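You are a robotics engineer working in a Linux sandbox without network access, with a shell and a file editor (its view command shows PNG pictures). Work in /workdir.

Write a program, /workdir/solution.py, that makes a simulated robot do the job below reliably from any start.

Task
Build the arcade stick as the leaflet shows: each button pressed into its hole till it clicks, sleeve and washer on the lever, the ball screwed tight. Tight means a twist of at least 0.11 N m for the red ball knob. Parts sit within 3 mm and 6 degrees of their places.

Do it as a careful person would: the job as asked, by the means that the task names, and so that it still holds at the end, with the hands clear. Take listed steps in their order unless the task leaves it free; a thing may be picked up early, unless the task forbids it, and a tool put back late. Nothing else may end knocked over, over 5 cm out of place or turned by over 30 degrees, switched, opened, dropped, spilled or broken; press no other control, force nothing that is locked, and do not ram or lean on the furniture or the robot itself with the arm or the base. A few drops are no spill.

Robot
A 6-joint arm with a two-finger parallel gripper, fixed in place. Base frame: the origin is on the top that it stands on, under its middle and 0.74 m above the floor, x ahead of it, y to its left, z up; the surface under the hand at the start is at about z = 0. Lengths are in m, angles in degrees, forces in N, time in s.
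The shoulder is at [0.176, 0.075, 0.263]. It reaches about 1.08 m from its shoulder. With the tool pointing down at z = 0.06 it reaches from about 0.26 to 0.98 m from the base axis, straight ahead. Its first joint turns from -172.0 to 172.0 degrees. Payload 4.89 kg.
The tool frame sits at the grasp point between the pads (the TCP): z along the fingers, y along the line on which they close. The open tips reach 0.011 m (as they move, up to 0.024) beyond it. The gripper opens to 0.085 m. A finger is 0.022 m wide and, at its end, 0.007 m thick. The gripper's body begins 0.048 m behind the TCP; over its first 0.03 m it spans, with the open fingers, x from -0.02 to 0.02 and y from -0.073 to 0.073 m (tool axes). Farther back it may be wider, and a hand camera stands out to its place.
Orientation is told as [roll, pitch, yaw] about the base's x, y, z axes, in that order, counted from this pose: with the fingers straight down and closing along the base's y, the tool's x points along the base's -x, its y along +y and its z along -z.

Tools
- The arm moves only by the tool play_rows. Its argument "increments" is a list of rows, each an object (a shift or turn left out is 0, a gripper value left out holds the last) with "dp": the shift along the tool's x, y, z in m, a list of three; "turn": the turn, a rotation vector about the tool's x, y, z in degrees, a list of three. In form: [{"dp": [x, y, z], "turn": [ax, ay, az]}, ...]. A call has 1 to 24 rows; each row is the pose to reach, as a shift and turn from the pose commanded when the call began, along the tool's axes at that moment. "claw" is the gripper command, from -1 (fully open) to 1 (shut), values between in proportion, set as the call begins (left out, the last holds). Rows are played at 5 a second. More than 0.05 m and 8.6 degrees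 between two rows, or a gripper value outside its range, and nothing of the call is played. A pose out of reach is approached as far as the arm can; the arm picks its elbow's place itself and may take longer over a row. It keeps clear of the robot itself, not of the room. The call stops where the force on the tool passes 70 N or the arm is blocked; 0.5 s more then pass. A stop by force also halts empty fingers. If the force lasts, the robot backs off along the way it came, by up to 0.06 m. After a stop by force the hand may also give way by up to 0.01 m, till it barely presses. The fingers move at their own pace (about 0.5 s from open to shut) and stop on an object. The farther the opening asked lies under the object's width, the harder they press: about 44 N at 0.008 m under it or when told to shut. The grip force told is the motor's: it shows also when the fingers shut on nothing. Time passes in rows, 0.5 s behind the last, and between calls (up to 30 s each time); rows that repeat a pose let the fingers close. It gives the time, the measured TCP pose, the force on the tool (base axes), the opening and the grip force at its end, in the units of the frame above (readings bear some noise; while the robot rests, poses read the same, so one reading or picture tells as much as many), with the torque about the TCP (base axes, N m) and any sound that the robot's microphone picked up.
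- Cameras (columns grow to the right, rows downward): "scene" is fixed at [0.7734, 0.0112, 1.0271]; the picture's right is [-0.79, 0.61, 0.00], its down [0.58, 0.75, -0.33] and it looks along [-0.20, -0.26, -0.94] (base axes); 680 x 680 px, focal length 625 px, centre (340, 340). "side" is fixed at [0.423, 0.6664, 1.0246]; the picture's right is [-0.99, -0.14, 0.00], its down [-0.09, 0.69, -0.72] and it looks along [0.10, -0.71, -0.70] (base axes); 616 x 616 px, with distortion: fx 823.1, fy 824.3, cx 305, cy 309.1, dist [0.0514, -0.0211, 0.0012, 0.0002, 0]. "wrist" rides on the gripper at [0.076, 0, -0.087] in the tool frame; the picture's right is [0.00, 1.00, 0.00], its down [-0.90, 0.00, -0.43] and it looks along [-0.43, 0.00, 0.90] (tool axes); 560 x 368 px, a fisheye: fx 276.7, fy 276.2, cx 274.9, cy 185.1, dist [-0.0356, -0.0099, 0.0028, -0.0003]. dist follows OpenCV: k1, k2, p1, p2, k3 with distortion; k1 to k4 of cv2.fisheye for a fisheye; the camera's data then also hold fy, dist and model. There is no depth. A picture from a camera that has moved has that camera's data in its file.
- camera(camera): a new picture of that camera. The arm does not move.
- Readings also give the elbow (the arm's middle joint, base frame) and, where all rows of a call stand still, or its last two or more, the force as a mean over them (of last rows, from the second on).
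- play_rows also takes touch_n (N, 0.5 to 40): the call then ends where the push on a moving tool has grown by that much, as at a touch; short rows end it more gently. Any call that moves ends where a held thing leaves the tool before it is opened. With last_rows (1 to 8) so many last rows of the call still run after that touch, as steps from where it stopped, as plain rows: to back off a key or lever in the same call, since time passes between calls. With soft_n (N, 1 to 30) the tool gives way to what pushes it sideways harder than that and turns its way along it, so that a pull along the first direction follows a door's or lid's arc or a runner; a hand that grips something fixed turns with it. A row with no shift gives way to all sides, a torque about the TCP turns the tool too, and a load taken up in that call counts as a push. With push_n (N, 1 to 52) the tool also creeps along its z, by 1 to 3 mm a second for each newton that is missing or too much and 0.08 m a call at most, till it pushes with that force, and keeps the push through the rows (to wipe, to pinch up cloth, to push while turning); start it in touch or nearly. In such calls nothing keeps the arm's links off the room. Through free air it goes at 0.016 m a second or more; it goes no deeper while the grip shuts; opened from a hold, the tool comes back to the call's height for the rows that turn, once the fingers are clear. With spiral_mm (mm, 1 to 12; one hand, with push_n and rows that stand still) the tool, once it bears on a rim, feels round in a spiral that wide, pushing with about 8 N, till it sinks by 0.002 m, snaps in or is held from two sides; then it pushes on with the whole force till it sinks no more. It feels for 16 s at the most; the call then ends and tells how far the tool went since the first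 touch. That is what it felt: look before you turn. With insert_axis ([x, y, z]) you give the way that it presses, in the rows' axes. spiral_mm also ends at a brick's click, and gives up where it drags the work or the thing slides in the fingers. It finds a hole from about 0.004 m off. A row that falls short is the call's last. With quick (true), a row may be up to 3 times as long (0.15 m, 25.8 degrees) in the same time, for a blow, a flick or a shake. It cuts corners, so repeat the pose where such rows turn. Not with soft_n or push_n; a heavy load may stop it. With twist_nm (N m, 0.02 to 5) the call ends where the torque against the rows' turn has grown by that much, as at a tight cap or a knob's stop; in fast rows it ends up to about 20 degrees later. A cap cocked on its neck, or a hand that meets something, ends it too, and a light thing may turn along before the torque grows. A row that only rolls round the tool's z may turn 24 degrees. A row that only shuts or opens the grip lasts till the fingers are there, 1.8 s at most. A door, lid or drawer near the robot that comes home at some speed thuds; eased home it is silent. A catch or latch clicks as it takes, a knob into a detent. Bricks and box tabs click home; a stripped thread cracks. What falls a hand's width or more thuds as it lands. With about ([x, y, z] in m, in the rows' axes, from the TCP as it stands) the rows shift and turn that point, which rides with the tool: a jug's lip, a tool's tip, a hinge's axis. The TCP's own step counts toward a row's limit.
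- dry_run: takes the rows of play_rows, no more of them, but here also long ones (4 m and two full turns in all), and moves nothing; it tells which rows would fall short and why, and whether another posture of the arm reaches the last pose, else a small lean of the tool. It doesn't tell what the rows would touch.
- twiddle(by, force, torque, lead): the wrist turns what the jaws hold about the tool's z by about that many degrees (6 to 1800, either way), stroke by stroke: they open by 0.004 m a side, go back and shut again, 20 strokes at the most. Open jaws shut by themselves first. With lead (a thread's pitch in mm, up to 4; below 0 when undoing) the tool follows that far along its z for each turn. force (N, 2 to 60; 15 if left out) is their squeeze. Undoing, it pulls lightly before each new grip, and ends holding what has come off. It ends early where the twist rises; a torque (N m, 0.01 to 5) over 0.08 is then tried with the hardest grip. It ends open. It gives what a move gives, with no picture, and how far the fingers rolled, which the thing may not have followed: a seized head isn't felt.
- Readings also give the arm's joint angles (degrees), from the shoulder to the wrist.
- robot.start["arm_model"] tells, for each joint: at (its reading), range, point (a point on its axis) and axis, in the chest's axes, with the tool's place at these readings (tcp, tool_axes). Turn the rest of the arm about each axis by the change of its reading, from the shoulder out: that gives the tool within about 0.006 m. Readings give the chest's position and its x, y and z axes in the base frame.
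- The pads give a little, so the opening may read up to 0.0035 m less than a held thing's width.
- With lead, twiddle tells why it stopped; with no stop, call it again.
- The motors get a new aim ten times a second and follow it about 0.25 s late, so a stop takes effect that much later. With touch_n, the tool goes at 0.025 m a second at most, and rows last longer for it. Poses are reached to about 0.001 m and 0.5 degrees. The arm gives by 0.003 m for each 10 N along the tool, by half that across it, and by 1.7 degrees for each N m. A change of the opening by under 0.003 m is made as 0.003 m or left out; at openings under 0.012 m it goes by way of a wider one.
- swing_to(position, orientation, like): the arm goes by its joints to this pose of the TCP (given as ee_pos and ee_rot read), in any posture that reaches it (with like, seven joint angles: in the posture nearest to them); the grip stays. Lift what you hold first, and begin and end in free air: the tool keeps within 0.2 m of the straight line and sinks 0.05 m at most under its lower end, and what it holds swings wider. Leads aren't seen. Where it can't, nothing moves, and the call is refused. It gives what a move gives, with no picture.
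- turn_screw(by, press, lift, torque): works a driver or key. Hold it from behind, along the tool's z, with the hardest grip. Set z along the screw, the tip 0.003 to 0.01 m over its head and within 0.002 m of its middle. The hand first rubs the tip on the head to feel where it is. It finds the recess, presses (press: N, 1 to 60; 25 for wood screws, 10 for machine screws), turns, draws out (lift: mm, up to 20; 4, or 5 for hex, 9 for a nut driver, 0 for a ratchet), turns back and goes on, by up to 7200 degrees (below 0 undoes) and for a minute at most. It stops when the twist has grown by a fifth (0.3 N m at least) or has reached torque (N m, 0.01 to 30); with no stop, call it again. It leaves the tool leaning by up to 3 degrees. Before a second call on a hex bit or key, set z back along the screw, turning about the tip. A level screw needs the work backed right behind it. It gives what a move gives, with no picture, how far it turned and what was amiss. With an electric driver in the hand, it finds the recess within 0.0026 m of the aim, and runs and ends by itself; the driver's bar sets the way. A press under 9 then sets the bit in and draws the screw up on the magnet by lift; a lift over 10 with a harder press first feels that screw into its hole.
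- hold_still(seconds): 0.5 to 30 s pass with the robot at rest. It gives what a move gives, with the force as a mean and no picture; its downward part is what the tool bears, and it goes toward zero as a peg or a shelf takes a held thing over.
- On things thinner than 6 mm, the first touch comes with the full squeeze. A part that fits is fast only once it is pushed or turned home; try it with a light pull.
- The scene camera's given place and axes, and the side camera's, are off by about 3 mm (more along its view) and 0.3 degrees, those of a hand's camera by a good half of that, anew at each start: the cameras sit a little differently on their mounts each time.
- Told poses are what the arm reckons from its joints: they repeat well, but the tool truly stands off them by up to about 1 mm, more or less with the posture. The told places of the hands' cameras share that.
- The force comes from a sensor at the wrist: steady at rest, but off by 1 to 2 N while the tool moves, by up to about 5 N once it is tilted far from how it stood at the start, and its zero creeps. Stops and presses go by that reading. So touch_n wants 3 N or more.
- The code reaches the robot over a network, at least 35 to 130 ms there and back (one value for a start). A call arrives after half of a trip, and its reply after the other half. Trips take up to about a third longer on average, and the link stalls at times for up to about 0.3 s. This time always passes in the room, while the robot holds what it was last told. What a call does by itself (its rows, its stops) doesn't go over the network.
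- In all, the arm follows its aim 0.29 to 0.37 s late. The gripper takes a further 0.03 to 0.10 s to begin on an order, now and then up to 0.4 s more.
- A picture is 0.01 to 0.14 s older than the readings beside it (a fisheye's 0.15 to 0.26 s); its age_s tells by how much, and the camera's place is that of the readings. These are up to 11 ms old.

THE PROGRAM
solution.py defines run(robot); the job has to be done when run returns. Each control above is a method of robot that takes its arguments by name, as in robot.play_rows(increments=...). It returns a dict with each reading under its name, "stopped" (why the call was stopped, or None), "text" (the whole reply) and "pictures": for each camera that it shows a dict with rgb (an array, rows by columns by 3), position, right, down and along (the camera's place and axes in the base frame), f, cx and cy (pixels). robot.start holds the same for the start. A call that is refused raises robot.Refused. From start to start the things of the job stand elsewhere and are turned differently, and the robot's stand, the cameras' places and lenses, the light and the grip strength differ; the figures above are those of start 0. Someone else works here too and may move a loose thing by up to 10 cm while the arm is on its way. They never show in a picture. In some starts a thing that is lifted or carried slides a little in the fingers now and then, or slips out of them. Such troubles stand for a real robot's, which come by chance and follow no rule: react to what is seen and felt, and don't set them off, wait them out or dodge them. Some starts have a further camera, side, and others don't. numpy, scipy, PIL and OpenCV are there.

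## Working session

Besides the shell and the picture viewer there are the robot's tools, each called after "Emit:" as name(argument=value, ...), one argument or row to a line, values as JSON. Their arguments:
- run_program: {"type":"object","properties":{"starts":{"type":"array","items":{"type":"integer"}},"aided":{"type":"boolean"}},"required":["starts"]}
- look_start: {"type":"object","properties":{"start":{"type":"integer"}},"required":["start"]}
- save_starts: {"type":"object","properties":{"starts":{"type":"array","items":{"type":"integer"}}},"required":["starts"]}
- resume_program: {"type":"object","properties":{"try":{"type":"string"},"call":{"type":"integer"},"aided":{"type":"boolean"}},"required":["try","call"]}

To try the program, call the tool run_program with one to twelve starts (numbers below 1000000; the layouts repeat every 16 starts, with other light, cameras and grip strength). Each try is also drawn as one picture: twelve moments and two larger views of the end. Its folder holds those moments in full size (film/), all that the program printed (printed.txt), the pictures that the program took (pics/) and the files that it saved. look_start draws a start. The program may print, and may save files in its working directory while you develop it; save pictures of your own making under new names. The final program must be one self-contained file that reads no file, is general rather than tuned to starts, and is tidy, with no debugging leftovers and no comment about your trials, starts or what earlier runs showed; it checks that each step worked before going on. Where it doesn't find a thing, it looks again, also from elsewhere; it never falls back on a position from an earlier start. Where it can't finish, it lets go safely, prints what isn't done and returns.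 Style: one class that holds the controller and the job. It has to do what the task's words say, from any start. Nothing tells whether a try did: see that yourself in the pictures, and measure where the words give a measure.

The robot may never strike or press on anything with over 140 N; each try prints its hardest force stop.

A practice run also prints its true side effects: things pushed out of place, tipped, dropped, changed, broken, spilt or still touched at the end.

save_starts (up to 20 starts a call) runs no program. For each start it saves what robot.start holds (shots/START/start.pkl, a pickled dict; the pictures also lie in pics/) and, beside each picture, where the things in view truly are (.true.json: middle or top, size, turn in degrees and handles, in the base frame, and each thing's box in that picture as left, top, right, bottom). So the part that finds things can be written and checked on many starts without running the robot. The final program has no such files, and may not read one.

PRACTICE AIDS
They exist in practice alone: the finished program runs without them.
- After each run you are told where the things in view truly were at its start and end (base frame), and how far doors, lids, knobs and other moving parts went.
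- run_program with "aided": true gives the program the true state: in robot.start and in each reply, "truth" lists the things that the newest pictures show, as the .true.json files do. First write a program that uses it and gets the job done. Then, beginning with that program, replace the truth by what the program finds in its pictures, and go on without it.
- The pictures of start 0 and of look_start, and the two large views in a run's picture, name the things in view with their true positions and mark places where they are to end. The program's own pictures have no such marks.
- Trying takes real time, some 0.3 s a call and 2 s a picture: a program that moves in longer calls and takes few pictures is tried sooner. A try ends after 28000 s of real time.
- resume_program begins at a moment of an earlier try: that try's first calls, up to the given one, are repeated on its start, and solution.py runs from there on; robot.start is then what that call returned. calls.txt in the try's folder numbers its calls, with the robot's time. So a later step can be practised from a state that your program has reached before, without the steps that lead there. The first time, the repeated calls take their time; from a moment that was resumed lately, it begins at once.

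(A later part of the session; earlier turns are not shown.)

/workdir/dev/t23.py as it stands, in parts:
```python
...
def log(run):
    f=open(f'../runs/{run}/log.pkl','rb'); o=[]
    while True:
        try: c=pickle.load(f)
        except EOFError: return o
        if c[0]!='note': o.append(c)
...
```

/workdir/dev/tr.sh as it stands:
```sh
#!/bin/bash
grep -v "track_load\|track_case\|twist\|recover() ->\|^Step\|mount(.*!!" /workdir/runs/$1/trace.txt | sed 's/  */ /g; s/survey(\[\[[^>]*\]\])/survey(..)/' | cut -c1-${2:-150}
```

```bash
cd /workdir/dev; ./tr.sh 025_start1625 130 | grep -v "press_button\|inspect"
```

```text
 #8-19 survey(..) -> None [<red [ 102.9 -671.1 16. ] t0 s0.91>,<red [ 330.7 -880.7 16. ] t0 s0.87>,<red [ 404.8 -328.1 25. ] t0 s0
 #0-19 find_work() -> None [ 0.7 -1. 3.5 -2.7 -3. -6.3]
 #24-31 pick(<white [ 447.6 -489.9 25. ] t0 s0.71>) -> True load [-0.2 0.2 24.8] 0 gap 0.0272
 #31-40 insert([0.05 0.07 0. ]) -> True ('<white [ 326. -500.1 69.3] t0 s0.00>', array([3.6, 0.6, 1.6]))
 #19-49 mount(white) -> None ==== t=76
 #54-56 pick(<orange [ 288. -196.5 25. ] t0 s0.45>) !! it has moved
 #58-62 sight_in_place(orange) -> [None,None] 
 #64-65 survey([]) -> None [<blue [ 424.6 -175.5 25. ] t0 s0.83>,<red [ 330.7 -880.7 16. ] t0 s0.94>,<red [ 105.4 -673.6 16. ] t0 
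 #69-76 pick(<orange [ 192.8 -185.8 25. ] t0 s0.81>) -> True load [-2.8 0.3 24.6] 18 gap 0.0272
 #76-84 set_down() -> None 
 #89-99 pick(<orange [ 200.5 -706.5 25. ] t0 s0.84>) -> True load [ 0.6 0.3 23.6] -0 gap 0.0272
 #99-109 insert([0.09 0.07 0. ]) -> True ('<orange [ 326.6 -540.6 69.4] t0 s0.00>', array([0.4, 0.2, 0.2]))
 #58-121 mount(orange) -> None ==== t=194
 #125-132 pick(<red [ 406. -330.8 25. ] t0 s0.76>) -> True load [-0.2 0.3 24.4] -0 gap 0.0332
 #132-141 insert([-0.008 0.01 0. ]) -> True ('<red [ 266.5 -442.4 68.6] t0 s0.00>', array([0.7, 0.6, 0.4]))
 #121-151 mount(red) -> None ==== t=240
 #156-164 pick(<blue [ 183.6 -808.8 16. ] t0 s0.79>) -> True load [-0.4 0.4 24.6] 0 gap 0.0332
 #164-172 insert([0.032 0.024 0. ]) -> True ('<blue [ 280.6 -482.1 68.7] t0 s0.00>', array([ 0.2, -0.3, 0. ]))
 #151-182 mount(blue) -> None ==== t=289
 #187-194 pick(<yellow [ 386.9 -569.9 25. ] t0 s0.81>) -> True load [ 0.1 0.4 24. ] -0 gap 0.0332
 #194-204 insert([0.072 0.024 0. ]) -> True ('<yellow [ 280.7 -523.5 68.3] t0 s0.00>', array([0.3, 0. , 0.5]))
 #182-215 mount(yellow) -> None ==== t=342
 #219-226 pick(<green [ 246.5 -132.8 25. ] t0 s0.84>) -> True load [ 1.8 0.2 24.2] -18 gap 0.0332
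 #226-234 set_down() -> None 
 #239-246 pick(<green [ 261. -706.4 25. ] t0 s0.88>) -> True load [-0.1 0.4 24.6] -0 gap 0.0336
 #246-255 insert([0.112 0.018 0. ]) -> True ('<green [ 274.6 -563.4 69.3] t0 s0.00>', array([-2.5, -0.9, 1.2]))
 #215-266 mount(green) -> None ==== t=428
 #270-280 pick(<yellow [ 1.7 -232. 16. ] t0 s0.79>) -> True load [-5.9 0.5 27.4] 48 gap 0.0336
 #280-288 set_down() -> None 
 #293-301 pick(<yellow [ 201.4 -706.4 25. ] t0 s0.88>) -> True load [ 0.1 0.3 24.5] 0 gap 0.0332
 #301-306 insert([-0.013 -0.031 0. ]) -> True ('<yellow [ 224.7 -439.1 69.1] t0 s0.00>', array([ 0.1, -0.1, 0.8]))
 #266-317 mount(yellow) -> None ==== t=519
 #321-328 pick(<green [ 424.4 -689.7 25. ] t0 s0.76>) -> True load [-0.5 0.1 24.5] 0 gap 0.0328
 #328-337 insert([ 0.027 -0.017 0. ]) -> True ('<green [ 238.6 -477.9 74.1] t0 s0.00>', array([-0.7, 0.2, 0.8]))
 #317-348 mount(green) -> None ==== t=566
 #353-360 pick(<red [ 103.7 -672.4 16. ] t0 s0.80>) -> True load [-0.2 0.4 23.8] 0 gap 0.0332
 #360-366 insert([ 0.067 -0.017 0. ]) -> True ('<red [ 239.3 -518. 74.5] t0 s0.00>', array([0.2, 0.5, 0.2]))
 #348-376 mount(red) -> None ==== t=613
 #381-392 pick(<blue [ 428.3 -177.1 25. ] t0 s0.80>) -> True load [-0.4 -0.1 24.5] 0 gap 0.0332
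 #392-399 insert([ 0.107 -0.023 0. ]) -> True ('<blue [ 232.8 -557.9 73.6] t0 s0.00>', array([0.2, 0.7, 0.3]))
 #376-411 mount(blue) -> None ==== t=667
 #416-423 pick(<sleeve [ 442.6 -259.7 20.5] t0 s0.82>) -> True load [ 0.3 0. 22. ] -0 gap 0.0136
 #423-428 insert([-0.088 -0.005 0. ]) -> True ('<sleeve [ 251.1 -363.5 91.5] t0 s0.00>', array([-0.9, 1.1, -0.1]))
 #430-438 feel_sleeve(sleeve) -> [<sleeve [ 251.7 -363.6 75.5] t0 s0.00>,0] 
 #411-438 mount(sleeve) -> None ==== t=716
 #442-449 pick(<washer [ 341.3 -250.7 18.2] t0 s0.75>) -> True load [-0.3 0.7 17.8] 0 gap 0.038
 #449-454 insert([-0.088 -0.005 0. ]) -> True ('<washer [ 251.3 -363.7 73.8] t0 s0.00>', array([0.2, 0.5, 0.6]))
 #456-460 sight_in_place(washer) -> [<washer [ 251.1 -362.9 65.1] t0 s0.64>,-0.0001] 
 #438-460 mount(washer) -> None ==== t=754
 #464-480 find_flat(<ball [ 332.6 -877.7 16.6] t0 s0.78>) -> False 
 #480-489 pick(<ball [ 332.6 -877.7 16.6] t0 s0.78>) -> True load [ 0.2 0.1 11.8] -0 gap 0.0348
 #489-496 set_down() -> None 
 #501-516 find_flat(<ball [ 261.5 -706.1 25.6] t72 s0.88>) -> True 
 #516-524 pick(<ball [ 261.5 -706.1 25.6] t72 s0.88>) -> True load [-3.1 0.1 18. ] -42 gap 0.0336
 #524-532 set_down() -> None 
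 #537-553 find_flat(<ball [ 263.8 -695.7 26.8] t84 s0.89>) -> True 
 #553-561 pick(<ball [ 263.8 -695.7 26.8] t84 s0.89>) -> True load [ 0.1 0.5 21.6] -49 gap 0.034
 #561-569 set_down() -> None 
 #574-590 find_flat(<ball [ 202.2 -714.5 26.9] t66 s0.90>) -> True 
 #590-598 pick(<ball [ 202.2 -714.5 26.9] t66 s0.90>) -> True load [-3.2 0.1 15.7] -21 gap 0.0344
 #598-606 set_down() -> None 
 #611-626 find_flat(<ball [ 112.6 -705.2 16.4] t0 s0.81>) -> False 
 #626-633 pick(<ball [ 112.6 -705.2 16.4] t0 s0.81>) -> True load [ 0.2 0.2 12. ] 0 gap 0.0344
 #639-644 start_thread(-0.6000) -> True 
 #633-644 insert([-0.088 -0.005 0. ]) -> True ('<ball [ 250.5 -363.5 109.3] t1 s0.00>', array([-3. , 3.2, -2. ]))
 #644-703 screw_ball(0.0050) -> None 
 #703-708 sight_in_place(ball) -> [<ball [ 251.3 -362.9 103.9] t0 s0.77>,0.0001] 
 #460-708 mount(ball) -> None ==== t=1324
The arcade stick is built.
```

```bash
cd /workdir/dev; cat t23.py; python3 - <<'P'
import sys; sys.argv=['x']
from t23 import *
C=log('025_start1625')
last=None
for i,(n,k,a) in enumerate(C):
    if i<455: continue
    for t in a.get('truth',[]) or []:
        if 'ball' in str(t.get('name',t)):
            s=str({k:v for k,v in t.items() if k not in('box','boxes','size','name')})
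            if s!=last: print(i,s[:260])
            last=s
            break
P
```

```text
from lib import *
import pickle
def log(run):
    f=open(f'../runs/{run}/log.pkl','rb'); o=[]
    while True:
        try: c=pickle.load(f)
        except EOFError: return o
        if c[0]!='note': o.append(c)
if __name__=='__main__':
  C=log(sys.argv[1])
  for i in range(int(sys.argv[2]),min(len(C),int(sys.argv[3])+1)):
    n,k,a=C[i]
    if n=='camera': print(i,'cam',[(t['name'][-9:],t['centre'],t['tilt']) for t in a.get('truth',[]) if len(sys.argv)>4 and any(x in t['name'] for x in sys.argv[4].split(','))])
    else: print(i,n[:4],len(k.get('increments',[])),{x:(round(y,2) if isinstance(y,float) else y) for x,y in k.items() if x!='increments'},(np.array(a['ee_pos'])*1e3).round(1),a['ee_rot'],a['wrist_force'],a['moment'][2],a['finger_gap'],a.get('heard',''),(a['stopped'] or '')[:70])
455 {'centre': [0.331, -0.877, 0.016], 'yaw': -1.0, 'tilt': 0, 'foot_top_z': [0.0, 0.033]}
487 {'centre': [0.332, -0.877, 0.016], 'yaw': -1.0, 'tilt': 0, 'foot_top_z': [0.0, 0.033]}
488 {'centre': [0.332, -0.877, 0.057], 'yaw': -1.0, 'tilt': 0, 'foot_top_z': [0.041, 0.074]}
490 {'centre': [0.26, -0.706, 0.065], 'yaw': -1.0, 'tilt': 0, 'foot_top_z': [0.049, 0.081]}
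492 {'centre': [0.26, -0.706, 0.05], 'yaw': -1.0, 'tilt': 0, 'foot_top_z': [0.034, 0.066]}
493 {'centre': [0.26, -0.706, 0.031], 'yaw': -1.0, 'tilt': 0, 'foot_top_z': [0.015, 0.047]}
494 {'centre': [0.26, -0.706, 0.025], 'yaw': -1.0, 'tilt': 0, 'foot_top_z': [0.009, 0.042]}
522 {'centre': [0.261, -0.705, 0.025], 'yaw': -2.0, 'tilt': 0, 'foot_top_z': [0.009, 0.042]}
523 {'centre': [0.264, -0.718, 0.063], 'yaw': -2.0, 'tilt': 0, 'foot_top_z': [0.047, 0.079]}
525 {'centre': [0.262, -0.705, 0.095], 'yaw': 120.0, 'tilt': 66, 'foot_top_z': [0.066, 0.124]}
526 {'centre': [0.259, -0.706, 0.064], 'yaw': 142.0, 'tilt': 73, 'foot_top_z': [0.039, 0.09]}
528 {'centre': [0.26, -0.706, 0.05], 'yaw': 143.0, 'tilt': 72, 'foot_top_z': [0.024, 0.075]}
529 {'centre': [0.26, -0.706, 0.031], 'yaw': 143.0, 'tilt': 72, 'foot_top_z': [0.006, 0.056]}
530 {'centre': [0.26, -0.706, 0.027], 'yaw': 143.0, 'tilt': 72, 'foot_top_z': [0.001, 0.052]}
531 {'centre': [0.263, -0.696, 0.026], 'yaw': 142.0, 'tilt': 41, 'foot_top_z': [0.003, 0.05]}
559 {'centre': [0.263, -0.695, 0.026], 'yaw': 142.0, 'tilt': 41, 'foot_top_z': [0.003, 0.05]}
560 {'centre': [0.267, -0.71, 0.063], 'yaw': 142.0, 'tilt': 41, 'foot_top_z': [0.039, 0.087]}
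561 {'centre': [0.267, -0.71, 0.063], 'yaw': 142.0, 'tilt': 41, 'foot_top_z': [0.039, 0.086]}
562 {'centre': [0.208, -0.715, 0.092], 'yaw': 67.0, 'tilt': 43, 'foot_top_z': [0.063, 0.121]}
563 {'centre': [0.201, -0.72, 0.065], 'yaw': 59.0, 'tilt': 57, 'foot_top_z': [0.036, 0.094]}
565 {'centre': [0.201, -0.719, 0.05], 'yaw': 60.0, 'tilt': 57, 'foot_top_z': [0.021, 0.079]}
566 {'centre': [0.201, -0.72, 0.031], 'yaw': 60.0, 'tilt': 57, 'foot_top_z': [0.001, 0.06]}
567 {'centre': [0.201, -0.72, 0.027], 'yaw': 60.0, 'tilt': 57, 'foot_top_z': [-0.002, 0.056]}
568 {'centre': [0.202, -0.714, 0.026], 'yaw': 51.0, 'tilt': 64, 'foot_top_z': [0.0, 0.052]}
596 {'centre': [0.202, -0.714, 0.026], 'yaw': 51.0, 'tilt': 63, 'foot_top_z': [-0.001, 0.053]}
597 {'centre': [0.219, -0.707, 0.059], 'yaw': 51.0, 'tilt': 63, 'foot_top_z': [0.032, 0.085]}
599 {'centre': [0.109, -0.705, 0.091], 'yaw': 12.0, 'tilt': 8, 'foot_top_z': [0.072, 0.11]}
600 {'centre': [0.111, -0.706, 0.055], 'yaw': 8.0, 'tilt': 5, 'foot_top_z': [0.037, 0.074]}
602 {'centre': [0.111, -0.706, 0.04], 'yaw': 7.0, 'tilt': 5, 'foot_top_z': [0.022, 0.059]}
603 {'centre': [0.111, -0.706, 0.021], 'yaw': 7.0, 'tilt': 5, 'foot_top_z': [0.003, 0.04]}
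604 {'centre': [0.111, -0.706, 0.017], 'yaw': 7.0, 'tilt': 5, 'foot_top_z': [-0.001, 0.035]}
605 {'centre': [0.112, -0.705, 0.016], 'yaw': 7.0, 'tilt': 0, 'foot_top_z': [0.0, 0.033]}
631 {'centre': [0.112, -0.704, 0.016], 'yaw': 7.0, 'tilt': 0, 'foot_top_z': [0.0, 0.033]}
632 {'centre': [0.112, -0.704, 0.057], 'yaw': 7.0, 'tilt': 0, 'foot_top_z': [0.041, 0.074]}
634 {'centre': [0.252, -0.362, 0.143], 'yaw': 82.0, 'tilt': 0, 'foot_top_z': [0.127, 0.159]}
635 {'centre': [0.252, -0.363, 0.143], 'yaw': 82.0, 'tilt': 0, 'foot_top_z': [0.127, 0.159]}
637 {'centre': [0.251, -0.362, 0.117], 'yaw': 82.0, 'tilt': 0, 'foot_top_z': [0.101, 0.134]}
638 {'centre': [0.251, -0.363, 0.118], 'yaw': 82.0, 'tilt': 0, 'foot_top_z': [0.102, 0.135]}
639 {'centre': [0.251, -0.363, 0.11], 'yaw': 82.0, 'tilt': 0, 'foot_top_z': [0.094, 0.127]}
640 {'centre': [0.251, -0.363, 0.11], 'yaw': -70.0, 'tilt': 0, 'foot_top_z': [0.094, 0.126]}
641 {'centre': [0.251, -0.363, 0.11], 'yaw': 146.0, 'tilt': 0, 'foot_top_z': [0.093, 0.126]}
653 {'centre': [0.251, -0.363, 0.109], 'yaw': -178.0, 'tilt': 0, 'foot_top_z': [0.093, 0.125]}
659 {'centre': [0.251, -0.363, 0.108], 'yaw': -141.0, 'tilt': 0, 'foot_top_z': [0.092, 0.124]}
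667 {'centre': [0.25, -0.362, 0.108], 'yaw': -142.0, 'tilt': 0, 'foot_top_z': [0.092, 0.124]}
668 {'centre': [0.25, -0.362, 0.107], 'yaw': -106.0, 'tilt': 0, 'foot_top_z': [0.091, 0.123]}
677 {'centre': [0.25, -0.362, 0.106], 'yaw': -70.0, 'tilt': 0, 'foot_top_z': [0.09, 0.122]}
682 {'centre': [0.25, -0.362, 0.105], 'yaw': -34.0, 'tilt': 0, 'foot_top_z': [0.089, 0.122]}
690 {'centre': [0.25, -0.362, 0.105], 'yaw': -172.0, 'tilt': 0, 'foot_top_z': [0.089, 0.121]}
691 {'centre': [0.25, -0.362, 0.104], 'yaw': 50.0, 'tilt': 0, 'foot_top_z': [0.088, 0.121]}
692 {'centre': [0.25, -0.362, 0.104], 'yaw': 32.0, 'tilt': 0, 'foot_top_z': [0.088, 0.121]}
694 {'centre': [0.25, -0.362, 0.104], 'yaw': 29.0, 'tilt': 0, 'foot_top_z': [0.088, 0.121]}
696 {'centre': [0.25, -0.362, 0.104], 'yaw': 26.0, 'tilt': 0, 'foot_top_z': [0.088, 0.121]}
698 {'centre': [0.25, -0.362, 0.104], 'yaw': 24.0, 'tilt': 0, 'foot_top_z': [0.088, 0.121]}
```

```bash
cd /workdir/dev; for r in 1607 1623; do ./tr.sh 025_start$r 150 | grep "sleeve\|ball"; done; grep -n "def ball_axis" -B62 -A32 ../src/b_vision.py
```

```text
 #421-426 inspect(<white [ 797. -421.6 16. ] t0 s0.72>) -> <sleeve [ 794.7 -421.9 7.5] t89 s0.68> 
 #426-438 pick(<sleeve [ 794.7 -421.9 7.5] t89 s0.68>) -> True load [-7.3 -0.1 21.6] -49 gap 0.0139
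 #446-451 inspect(<sleeve [795. -14.8 6.9] t90 s2.00>) -> <sleeve [794.6 -13.7 6.6] t88 s0.65> 
 #451-459 pick(<sleeve [794.6 -13.7 6.6] t88 s0.65>) -> True load [-3.8 -0.1 28.5] -35 gap 0.0139
 #467-472 inspect(<sleeve [793.7 -14.5 11.8] t0 s2.00>) -> <sleeve [794.4 -14.4 11.5] t0 s0.71> 
 #472-479 pick(<sleeve [794.4 -14.4 11.5] t0 s0.71>) -> True load [ 0.2 0.1 22.7] 0 gap 0.0139
 #479-488 insert([-0.088 -0.005 0. ]) -> True ('<sleeve [ 688.5 -199.9 78. ] t0 s0.00>', array([0.6, 1.1, 0.4]))
 #490-498 feel_sleeve(sleeve) -> [<sleeve [ 688.6 -200.1 75.5] t0 s0.00>,0] 
 #421-498 mount(sleeve) -> None ==== t=798
 #524-528 inspect(<red [ 171.9 -332.4 16. ] t0 s0.94>) -> <ball [ 176.2 -330.5 15.8] t0 s0.86> 
 #528-534 find_flat(<ball [ 176.2 -331. 15.7] t0 s0.86>) -> True 
 #534-543 pick(<ball [ 176.2 -331. 15.7] t0 s0.86>) -> True load [-0.2 0.1 12.1] 0 gap 0.0348
 #543-557 insert([-0.088 -0.005 0. ]) -> True ('<ball [ 688.6 -199.9 108.8] t0 s0.00>', array([-2.9, -1.1, -3.2]))
 #557-617 screw_ball(0.0050) -> None 
 #617-622 sight_in_place(ball) -> [<ball [ 688.8 -200. 102.8] t0 s0.89>,-0.0010] 
 #524-622 mount(ball) -> None ==== t=1018
 #441-445 inspect(<white [ 793.7 -422.7 16. ] t0 s0.69>) -> <sleeve [ 793.9 -423.1 7.5] t89 s0.63> 
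 #445-454 pick(<sleeve [ 793.9 -423.1 7.5] t89 s0.63>) -> True load [-8.1 0. 22.6] -49 gap 0.0139
 #462-467 inspect(<sleeve [794.6 -0.6 7. ] t90 s2.00>) -> <sleeve [793.6 0.1 7. ] t88 s0.63> 
 #467-477 pick(<sleeve [793.6 0.1 7. ] t88 s0.63>) -> True load [-3.3 0.1 28.3] -35 gap 0.0139
 #485-490 inspect(<sleeve [794.3 -0.5 11.8] t0 s2.00>) -> <sleeve [793.8 -0.8 11.5] t0 s0.63> 
 #490-497 pick(<sleeve [793.8 -0.8 11.5] t0 s0.63>) -> True load [-0.4 0.3 22.5] 0 gap 0.0139
 #497-503 insert([-0.088 -0.005 0. ]) -> True ('<sleeve [ 688.2 -200.2 77.8] t0 s0.00>', array([-0.3, 0.5, 0. ]))
 #505-513 feel_sleeve(sleeve) -> [<sleeve [ 688.2 -200. 75.5] t0 s0.00>,0] 
 #441-513 mount(sleeve) -> None ==== t=874
 #548-552 inspect(<red [ 171.3 -333.8 16. ] t0 s0.94>) -> <ball [ 175.9 -330.8 16. ] t0 s0.85> 
 #552-558 find_flat(<ball [ 176. -331.2 16.1] t0 s0.85>) -> True 
 #558-565 pick(<ball [ 176. -331.2 16.1] t0 s0.85>) -> True load [ 0.3 0.2 11.9] -0 gap 0.0348
 #565-579 insert([-0.088 -0.005 0. ]) -> True ('<ball [ 687.8 -201.5 109.7] t0 s0.00>', array([-0.7, 0.6, -1.3]))
 #579-641 screw_ball(0.0050) -> None 
 #641-646 sight_in_place(ball) -> [<ball [ 687.8 -201. 103.8] t0 s0.66>,-0.0000] 
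 #548-646 mount(ball) -> None ==== t=1110
212-            step = np.linalg.solve(slopes.T * trust @ slopes + np.eye(len(step)),
213-                                   slopes.T @ (trust * offsets) - amounts)
214-        amounts = amounts + step
215-        fitting = weights @ np.exp(-(offsets - slopes @ step) ** 2)
216-        fitted = displaced(part, amounts @ freedoms, fitting / max(seen.sum(), 0.7 * len(seen)))
217-    return fitted
218-
219-
220-def slide_match(view, part, colours):
221-    """Slides a part over its surface to where its outline fits best."""
222-    points, normals, outer = outline(view, part)
223-    pixels, normals, outer = project(view, points)[::2], normals[::2], outer[::2]
224-    slope = (project(view, part.centre + MM * np.array([X, Y])) - project(view, part.centre)) / MM
225-    steps = np.linspace(-12.5, 12.5, 21) * MM
226-    shifts = np.stack(np.meshgrid(steps, steps), axis=-1).reshape(-1, 2)
227-    moved = pixels + (shifts @ slope)[:, None]
228-    across, along = (np.sum((sample(view.tone, moved + way) - sample(view.tone, moved - way)) ** 2, axis=-1)
229-                     for way in (normals, normals[:, ::-1] * [1, -1]))
230-    scores = (across - along) / (across + along + 0.05)
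231-    scores += outer * (sample(colours, moved - 2 * normals) - sample(colours, moved + 2 * normals))
232-    scores = np.mean(scores * sample(view.clear, moved), axis=1)
233-    return displaced(part, np.r_[shifts[np.argmax(scores)], 0, 0, 0, 0], scores.max())
234-
235-
236-def colour_share(view, part):
237-    """How much of a part on the panel has its colour, just within its outline."""
238-    points, normals, outer = outline(view, part)
239-    pixels = (project(view, points) - 3 * normals)[outer & in_sight(view, points + MM * UP)]
240-    return sample(colour_map(view, part.name, True), pixels).sum() / max(len(pixels), 1)
241-
242-
243-def dent_gains(view, ball, axes):
244-    """How much better than a full sphere a ball's flat explains its outline, for each of some axes."""
245-    sight = view.origin - ball.centre
246-    lean = BALL.radius / np.linalg.norm(sight)
247-    ways = (circle(np.sqrt(1 - lean ** 2), 120) + lean * UP) @ frame_along(sight).T
248-    pixels = project(view, ball.centre + (BALL.radius - MM) * ways)
249-    outward = project(view, ball.centre + BALL.radius * ways) - pixels
250-    scale = np.linalg.norm(outward, axis=1)
251-    offsets, trust = find_edges(view, pixels, unit(outward), np.round(3 * scale.mean()))
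252-    dents, trust, basis = 1 - offsets / scale, np.nan_to_num(trust), circle(1, 120) + UP
253-    for _ in range(5):
254-        even = trust / (1 + (dents / 0.3) ** 2)
255-        dents = dents - basis @ np.linalg.solve(basis.T * even @ basis + np.eye(3), basis.T @ (even * dents))
256-    within = np.arccos(rest_height(BALL, UP) / BALL.radius) - np.radians(angle_between(-axes[:, None], ways))
257-    support = np.cos(np.maximum(within, 0))
258-    radii = np.min([np.roll(support, shift, axis=1) / np.cos(shift * np.pi / 60) for shift in range(-9, 10)], axis=0)
259-    return (np.minimum(dents ** 2, 1) - np.minimum((dents - (1 - radii) * BALL.radius / MM) ** 2, 1)) @ trust
260-
261-
262-def bore_gains(view, ball, axes):
263-    """How clearly a ball's dark bore shows where each of some axes puts it; below zero if it fails to."""
264-    mouths = ball.centre - rest_height(BALL, UP) * axes
265-    across = unit(np.cross(axes, UP))
266-    rings = mouths[:, None] + circle(6 * MM, 8) @ np.stack([across, np.cross(axes, across), axes], axis=1)
267-    red, pixels = view.tone[..., 0].copy(), project(view, mouths)
268-    darkness = np.clip(sample(red, project(view, rings)).min(axis=1) - sample(red, pixels) - 0.15, 0, 1.5)
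269-    facing = np.sum(axes * unit(mouths - view.origin), axis=1)
270-    return sample(view.clear, pixels) * (40 * darkness * np.clip(facing / 0.3 - 1, 0, 1)
271-                                         - 10 * np.clip(facing / 0.2 - 3, 0, 1))
272-
273-
274:def ball_axis(views, ball):
275-    """The likeliest axis of a ball that does not stand on its flat, and how clearly the views show it."""
276-    axes = np.vstack([turn(UP, np.arange(0, 360, 6)) @ turn(X, tilt) @ UP for tilt in range(36, 180, 6)])
277-    gains = sum(dent_gains(view, ball, axes) + bore_gains(view, ball, axes) for view in views)
278-    return axes[np.argmax(gains)], gains.max()
279-
280-
281-def border(polygon, spacing):
282-    """Points along a flat, anticlockwise polygon and the outward normals there."""
283-    points, normals = [], []
284-    polygon = np.pad(np.array(polygon, float), ((0, 0), (0, 1)))
285-    for a, b in zip(polygon, np.roll(polygon, -1, axis=0)):
286-        count = max(1, int(np.linalg.norm(b - a) / spacing))
287-        points += [a + (index + 0.5) / count * (b - a) for index in range(count)]
288-        normals += [np.cross(unit(b - a), UP)] * count
289-    return np.array(points), np.array(normals)
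290-
291-
292-def rectangle(half, inset=0.0):
293-    return (half[:2] - inset) * np.array([[1, 1], [-1, 1], [-1, -1], [1, -1]])
294-
295-
296-def case_polygons(holes):
297-    squares = [HOLES[hole, :2] + rectangle(np.full(2, HOLE_RADII[hole])) for hole in holes]
298-    return [rectangle(CASE_HALF, 2 * MM)] + [polygon[::-1] for polygon in squares + [LABEL]]
299-
300-
301-def search_flat(views, solid, polygons, channel, span, swing):
302-    """Shifts and turns a flat thing to where polygons on its face stand out most; gives it and how well.
303-
304-    The channel is high within an anticlockwise polygon and low within a clockwise one.
305-    """
306-    images = [channel(view) for view in views]
```

```bash
cd /workdir/dev; cat t28.py; cat t32.py | head -60; ls; python3 t23.py 025_start1625 496 516 | grep cam | cut -c1-40
```

```text
from lib import *
# show crops of pictures at given calls: run:call:name
ims=[]
for spec in sys.argv[1:]:
    run,ns,name=spec.split(':'); C=[c for c in calls('../runs/'+run) if c[0]!='note']
    for n in map(int,ns.split(',')):
        while C[n][0]!='camera': n+=1
        pic=list(C[n][2]['pictures'].values())[0]; v=make_view(pic); v.rgb=pic['rgb'].astype(np.float32); t=[t for t in C[n][2]['truth'] if name in t['name']][0]
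        ims.append(label(crop(v,np.array(t['centre']),.06,300),f'{run[4:]} {n}'))
grid(ims,4)
from lib import *
import glob,os
D=[]
for run in sorted(os.path.basename(r) for r in glob.glob('../runs/01[2-9]_*')):
    ev=list(events(run,'find_flat','pick'))
    for (s,a,n,B,A),nx in zip(ev,ev[1:]):
        if s.event!='find_flat' or nx[0].event!='pick': continue
        P=[p for p in B[-2:]+A[:len(nx[3])-len(B)] if p[2]=='wrist']; b=a[0]
        if len(P)>8: continue
        t=tpart(P[0],'ball',b.centre)
        V=[pview(s,p) for p in P]
        for v in V: v.rgb=v.rgb.astype(np.float16); v.tone=None; v.clear=v.clear.astype(np.uint8)
        D.append((run,n,V,b,float(s.floor(b.centre)),t['tilt'] if t else -1))
pickle.dump(D,open('../tmp/balls.pkl','wb')); print(len(D))
ba.py
base.py
cam.py
data.py
e1.py
e2.py
e3.py
e4.py
e5.py
ed.py
fake.py
hooks.py
lib.py
mont.py
ov.py
ov2.py
proxy.py
scen_drop.py
scen_slip.py
scen_washer.py
t1.py
t10.py
t11.py
t12.py
t13.py
t14.py
t15.py
t16.py
t17.py
t18.py
t19.py
t2.py
t20.py
t21.py
t22.py
t23.py
t24.py
t25.py
t26.py
t27.py
t28.py
t29.py
t3.py
t30.py
t31.py
t32.py
t33.py
t34.py
t35.py
t36.py
t37.py
t4.py
t40.py
t41.py
t42.py
t43.py
t44.py
t45.py
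t46.py
t47.py
t48.py
t49.py
t5.py
t50.py
t6.py
t7.py
t8.py
t9.py
tr.sh
v1.py
world.py
498 cam []
501 cam []
503 cam []
507 cam []
509 cam []
512 cam []
516 cam []
```

```bash
cd /workdir/dev; python3 t28.py 025_start1625:498,501,503,507,509,512,516,537,540,543,546,549:ball
```

```text
(no output)
```

View /workdir/tmp/a.png

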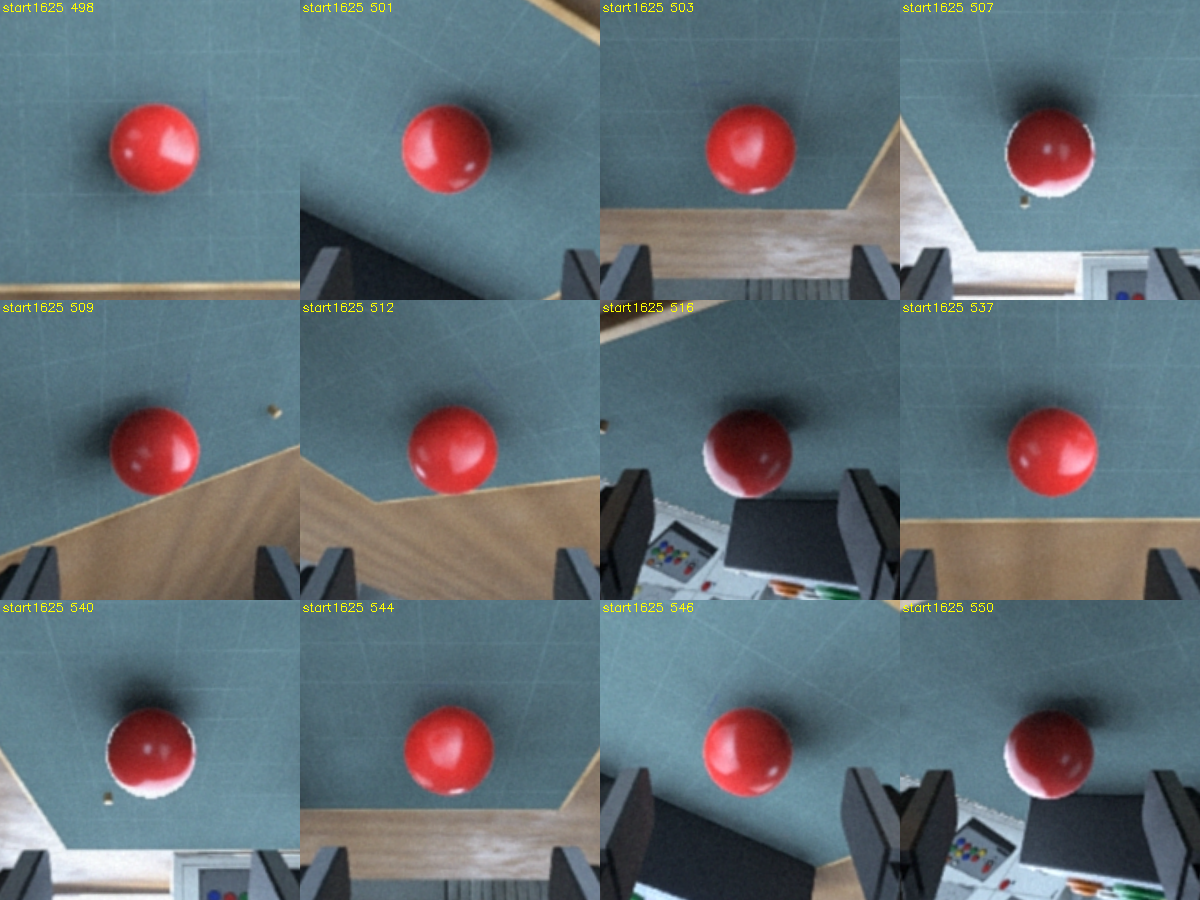

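```bash
cd /workdir/dev; cat lib.py | head -70; cat t33.py; grep -n "def find_edges" -A22 ../src/b_vision.py; grep -n "def make_view" -A18 ../src/b_vision.py; ls -la ../tmp/balls.pkl; ls ../runs | cut -d_ -f1 | uniq -c
```

```text
from data import *
import json,time,sys
for f in ('../src/a_head.py','../src/b_vision.py','world.py'): exec(compile(open(f).read(),f,'exec'))
np.set_printoptions(suppress=True,linewidth=200)
def yaw(A): return np.degrees(np.arctan2(A[1,0],A[0,0]))
def start(n):
    d=pickle.load(open(f'../shots/{n}/start.pkl','rb')); th={}
    for c in d['pictures']:
        for t in json.load(open(f'../shots/{n}/pics/000_{c}.true.json'))['things']: th[(t['name'],tuple(t['centre']))]=t
    d['truth']=list(th.values()); return d
def pose(a): return np.array(a['ee_pos']),Rotation.from_euler('xyz',a['ee_rot'],degrees=True).as_matrix()@DOWN
def wview(s,err=np.zeros(6)):
    p,R=pose(s['reply']); return hidden(make_view(s['pic'],err),[p+b@R.T for b in hand_bodies(s['reply']['finger_gap'])])
def sview(d):
    p,R=pose(d); L=arm_chain(np.delete(d['joint angles'],2)[None])[2][0]
    cube=corners([-.05]*3,[.05]*3)
    return hidden(make_view(d['pictures']['scene']),[l+cube for l in L]+[p+corners([-.06,-.075,-.2],[.1,.075,.02])@R.T])
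def diff(a,b): return np.r_[((a.centre-b.centre)@b.axes*1e3)[:2],(yaw(a.axes)-yaw(b.axes)+180)%360-180].round(1)
errs=pickle.load(open('../tmp/errs.pkl','rb'))
def cropgrid(v,p,half,n):
    z=unit(p-v.origin); x=unit(np.cross(v.axes[:,1],z)); y=np.cross(z,x); a=np.linspace(-half,half,n)
    return p+a[None,:,None]*x+a[:,None,None]*y,x,y,z
def crop(v,p,half=.03,n=72,parts=(),img=None):
    g,x,y,z=cropgrid(v,p,half,n); im=sample(v.rgb if img is None else img,project(v,g)).copy()
    for q in parts:
        P=outline(v,q)[0]-v.origin; P=P/(P@z)[:,None]*np.linalg.norm(p-v.origin)
        for a,b in zip(P@x,P@y):
            i,j=int(round((b/half+1)/2*(n-1))),int(round((a/half+1)/2*(n-1)))
            if 0<=i<n and 0<=j<n: im[i,j]=(255,255,255) if q.name not in('white','sleeve') else (255,0,0)
    return im
exec(compile(open('../src/c_motion.py').read()+open('../src/d_see.py').read()+open('../src/e_job.py').read(),'cd','exec'))
def builder(n):
    d=start(n); s=ArcadeBuilder(Record(start=d)); w=Record(); true_world(w,d['truth']); s.case,s.board=w.case,w.board; v=sview(d)
    c,q=search_flat([v],w.case,case_polygons(range(10)),paleness,.03,0); v.origin+=w.case.centre-c.centre
    l=make_solid([*(s.case.centre+s.case.axes@[0,.306,0])[:2],.132],s.case.axes@turn(X,61),*SHEET_HALF)
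    s.sheet,ql=search_flat([v],l,SHEET_DRAWINGS,paleness,.05,9)
    return s,w,v
def report(s,w):
    o=[]; used=set()
    for p in w.loose:
        m=[q for q in s.loose if q.name==KIN.get(p.name,p.name) and apart(p,q)<.016]
        if m: used.add(id(m[0])); o.append('%s%.0f/%.2f'%(p.name[:2],apart(p,m[0])*1e3,m[0].score)) if (p.name in('sleeve','white','washer') or m[0].score<.25 or apart(p,m[0])>.007) else 0
        else: o.append('MISS-'+p.name)
    return ' '.join(o+['FALSE-%s%.2f%s'%(q.name,q.score,((q.centre-s.case.centre)@s.case.axes)[:2].round(2)) for q in s.loose if id(q) not in used])
def anyview(pic,reply,cam,err=np.zeros(6)):
    s=ArcadeBuilder(Record(start=reply,camera=lambda camera:{'pictures':{camera:pic}})); s.lens_error=err; return s.view(cam)
def wview(s,err=np.zeros(6)): return anyview(s['pic'],s['reply'],'wrist',err)
def sview(d): return anyview(d['pictures']['scene'],d,'scene')
def heavy(x):
    if isinstance(x,list): return [heavy(y) for y in x]
    if isinstance(x,Record) and hasattr(x,'name'): x.shape=SHAPES[x.name]
    return x
def events(run,*names):
    """yields (builder with logged state, args, call no, pictures before, pictures after); a picture is (reply_pose, reply_cam, camera)"""
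    C=calls('../runs/'+run); P=[]; E=[]
    for n,k,a in C:
        if 'ee_pos' in a: last=a
        if n=='camera': P.append((last,a,k['camera']))
        if n=='note' and k['enter'] in names: E.append((k,len(P)))
    for k,i in E:
        s=ArcadeBuilder(Record(start=C[0][2]))
        for key,v in k['state'].items(): setattr(s,key,heavy(v))
        s.event=k['enter']
        yield s,heavy(k['args']),k['n'],P[:i],P[i:]
def pview(s,p):
    v=anyview(p[1]['pictures'][p[2]],p[0],p[2],s.lens_error); v.boxes=s.boxes()
    if p[2]=='scene': v.origin+=s.scene_error
    return v
def tpart(p,name,near):
    T=[t for t in p[1].get('truth',[]) if short(t['name'])==name]
from lib import *
D=pickle.load(open('../tmp/balls.pkl','rb'))
AX=np.array([yaw @ turn(X, tilt) @ UP for tilt in range(36, 181, 6) for yaw in turn(UP, np.arange(0, 360, 6))])
def dents_red(view,ball):
    sight = view.origin - ball.centre
    lean = BALL.radius / np.linalg.norm(sight)
    ways = (circle(np.sqrt(1 - lean ** 2), 120) + lean * UP) @ frame_along(sight).T
    steps=np.arange(-4.5,3.01,.25)
    pix=project(view,ball.centre+(BALL.radius+steps[:,None,None]*MM)*ways)
    tone=np.log(sample(view.rgb,pix)+OFF); red=tone[...,0]-tone[...,1]
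    inside,outside=red[:4].mean(0),red[-4:].mean(0)
    share=np.clip((red-outside)/np.maximum(inside-outside,.1),0,1)
    dent=-(steps[0]+.25*np.clip(3*share-1,0,1).sum(0))
    glare=tone[...,2].max(0)-np.maximum(tone[0,:,2],tone[-1,:,2])
    trust=np.clip((inside-outside-.15)/.2,0,1)*(sample(view.clear,pix).min(0)>.99)*np.clip(2-glare/.15,0,1)
    return ways,dent,trust
def dents_old(view,ball):
    sight = view.origin - ball.centre
    lean = BALL.radius / np.linalg.norm(sight)
    ways = (circle(np.sqrt(1 - lean ** 2), 120) + lean * UP) @ frame_along(sight).T
    pixels = project(view, ball.centre + (BALL.radius - MM) * ways)
    outward = project(view, ball.centre + BALL.radius * ways) - pixels
    scale = np.linalg.norm(outward, axis=1)
    offsets, trust = find_edges(view, pixels, unit(outward), np.round(3 * scale.mean()))
    return ways,1 - offsets / scale, np.nan_to_num(trust)
def gain(V,ball,f):
    g=0
    for view in V:
        ways,dent,trust=f(view,ball); basis=circle(1, 120) + UP
        dent=dent-np.median(dent)
        for _ in range(5):
            even = trust / (1 + (dent / 0.3) ** 2)
            dent = dent - basis @ np.linalg.solve(basis.T * even @ basis + np.eye(3), basis.T @ (even * dent))
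        flat = rest_height(BALL, UP)
        h=np.cos(np.radians(np.maximum(0,ALPHA-angle_between(-np.vstack([AX,UP])[:,None],ways))))
        e=BALL.radius/MM*(1-np.min([np.roll(h,k,axis=1)/np.cos(np.radians(3*k)) for k in range(-9,10)],axis=0))
        g=g+(np.minimum(dent ** 2, 1) - np.minimum((dent - e) ** 2, 1)) @ trust
    return g[:-1]-g[-1]
def hole(V,ball):
    g=0; fr=np.array([frame_along(a) for a in AX]) if 'FR' not in globals() else FR; globals()['FR']=fr
    for view in V:
        mid=ball.centre-rest_height(BALL,UP)*AX
        facing=-np.sum(AX*unit(view.origin-mid),axis=1)
        ring=mid[:,None]+circle(6*MM,8)@fr.transpose(0,2,1)
        R=np.log(view.rgb[...,0]+15)
        dark=sample(R,project(view,ring)).min(1)-sample(R,project(view,mid))
        g=g+np.clip((facing-.3)/.3,0,1)*sample(view.clear,project(view,mid))*np.clip(dark-.25,-.25,1.5)
    return g
def show(g): i=np.argmax(g); return '%3.0f/%4.0f %5.1f'%(angle_between(AX[i],UP),bearing(AX[i]),g[i])
OFF=15; ALPHA=float(sys.argv[1]) if len(sys.argv)>1 else 27
if __name__=='__main__':
  for run,n,V,b,fl,t in sorted(D,key=lambda d:d[5]):
    for v in V: v.rgb=v.rgb.astype(np.float32); v.clear=v.clear.astype(np.float32)
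    b.shape=BALL; f=fit_part(V,b,np.eye(6)[:3]*2*MM)
    go,gr,h=gain(V,f,dents_old),gain(V,f,dents_red),hole(V,f)
    print(run[:3],run[9:].ljust(2),str(n).rjust(4),len(V),'T%3d'%t,'h %.1f'%((f.centre[2]-fl)*1e3),'| hole',show(h),'| old',show(go+40*h),'| red',show(gr+40*h))
128:def find_edges(view, pixels, normals, reach, kind="step"):
129-    """Looks along normals for a colour step, a rise in brightness or a dark line.
130-
131-    Gives the offsets in pixels, and weights from 0 (nothing there) to 1; NaN where it is hidden.
132-    """
133-    steps = np.arange(-reach - 2, reach + 2.01, 0.5)
134-    across = normals[:, None, ::-1] * [1, -1]
135-    line = pixels[:, None] + steps[:, None] * normals[:, None]
136-    strips = [sample(view.rgb, line + shift * across) for shift in (-1, 0, 1)]
137-    profile = sum(strips) / 3
138-    grey = profile.mean(axis=2)
139-    if kind == "line":
140-        response = np.minimum(grey[:, :-8], grey[:, 8:]) + (grey[:, :-8] + grey[:, 8:]) / 2 - 2 * grey[:, 4:-4]
141-    elif kind == "rise":
142-        response = grey[:, 6:-2] - grey[:, 2:-6]
143-    else:
144-        response = (np.linalg.norm((profile[:, 6:-2] - profile[:, 2:-6]) @ COLOUR_AXES, axis=2)
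145-                    - np.linalg.norm((strips[2] - strips[0])[:, 4:-4] @ COLOUR_AXES, axis=2))
146-    steps, inner = steps[5:-5], response[:, 1:-1]
147-    peaks = np.where((inner >= response[:, :-2]) & (inner > response[:, 2:]), np.maximum(inner, 0), 0)
148-    rows, best = np.arange(len(pixels)), np.argmax(peaks * np.exp(-(steps / reach) ** 2), axis=1)
149-    before, peak, after = (response[rows, best + shift] for shift in range(3))
150-    offsets = steps[best] + np.clip(0.25 * (after - before) / (2 * peak - before - after + 1e-6), -0.25, 0.25)
3:def make_view(picture, error=(0,) * 6):
4-    """A picture with its camera, corrected by a shift and a turn (radians) in the camera's axes."""
5-    left, _, right = np.linalg.svd(np.column_stack([picture[key] for key in ("right", "down", "along")]))
6-    rgb = cv2.GaussianBlur(np.asarray(picture["rgb"], np.float32), (0, 0), 0.7)
7-    view = Record(rgb=rgb, tone=np.log(rgb + 15), origin=np.array(picture["position"], float),
8-                  axes=left @ right, focal=np.array([picture["f"], picture.get("fy", picture["f"])]),
9-                  middle=np.array([picture["cx"], picture["cy"]]) - 0.5,
10-                  fisheye=np.array(picture["dist"]) if picture.get("model") == "fisheye" else None,
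11-                  boxes=[], clear=np.pad(np.ones(np.subtract(rgb.shape[:2], 6), np.float32), 3))
12-    if view.fisheye is not None:
13-        rows, columns = np.indices(view.clear.shape)
14-        view.clear[np.hypot(columns - view.middle[0], rows - view.middle[1]) > 0.95 * view.focal[0]] = 0
15-    return corrected(view, np.asarray(error, float))
16-
17-
18-def corrected(view, error):
19-    return Record(**{**vars(view), "origin": view.origin + view.axes @ error[:3], "clear": view.clear.copy(),
20-                     "axes": view.axes @ Rotation.from_rotvec(error[3:]).as_matrix()})
21-
-rw-r--r-- 1 agent agent 524047192 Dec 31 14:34 ../tmp/balls.pkl
      1 002
      1 004
      1 005
      1 006
      1 007
      1 008
      1 009
      6 010
      3 011
      8 012
      6 013
     12 014
      8 015
      1 016
      1 017
      1 018
     12 019
      1 020
      1 021
      1 022
     12 023
      8 024
      8 025
```

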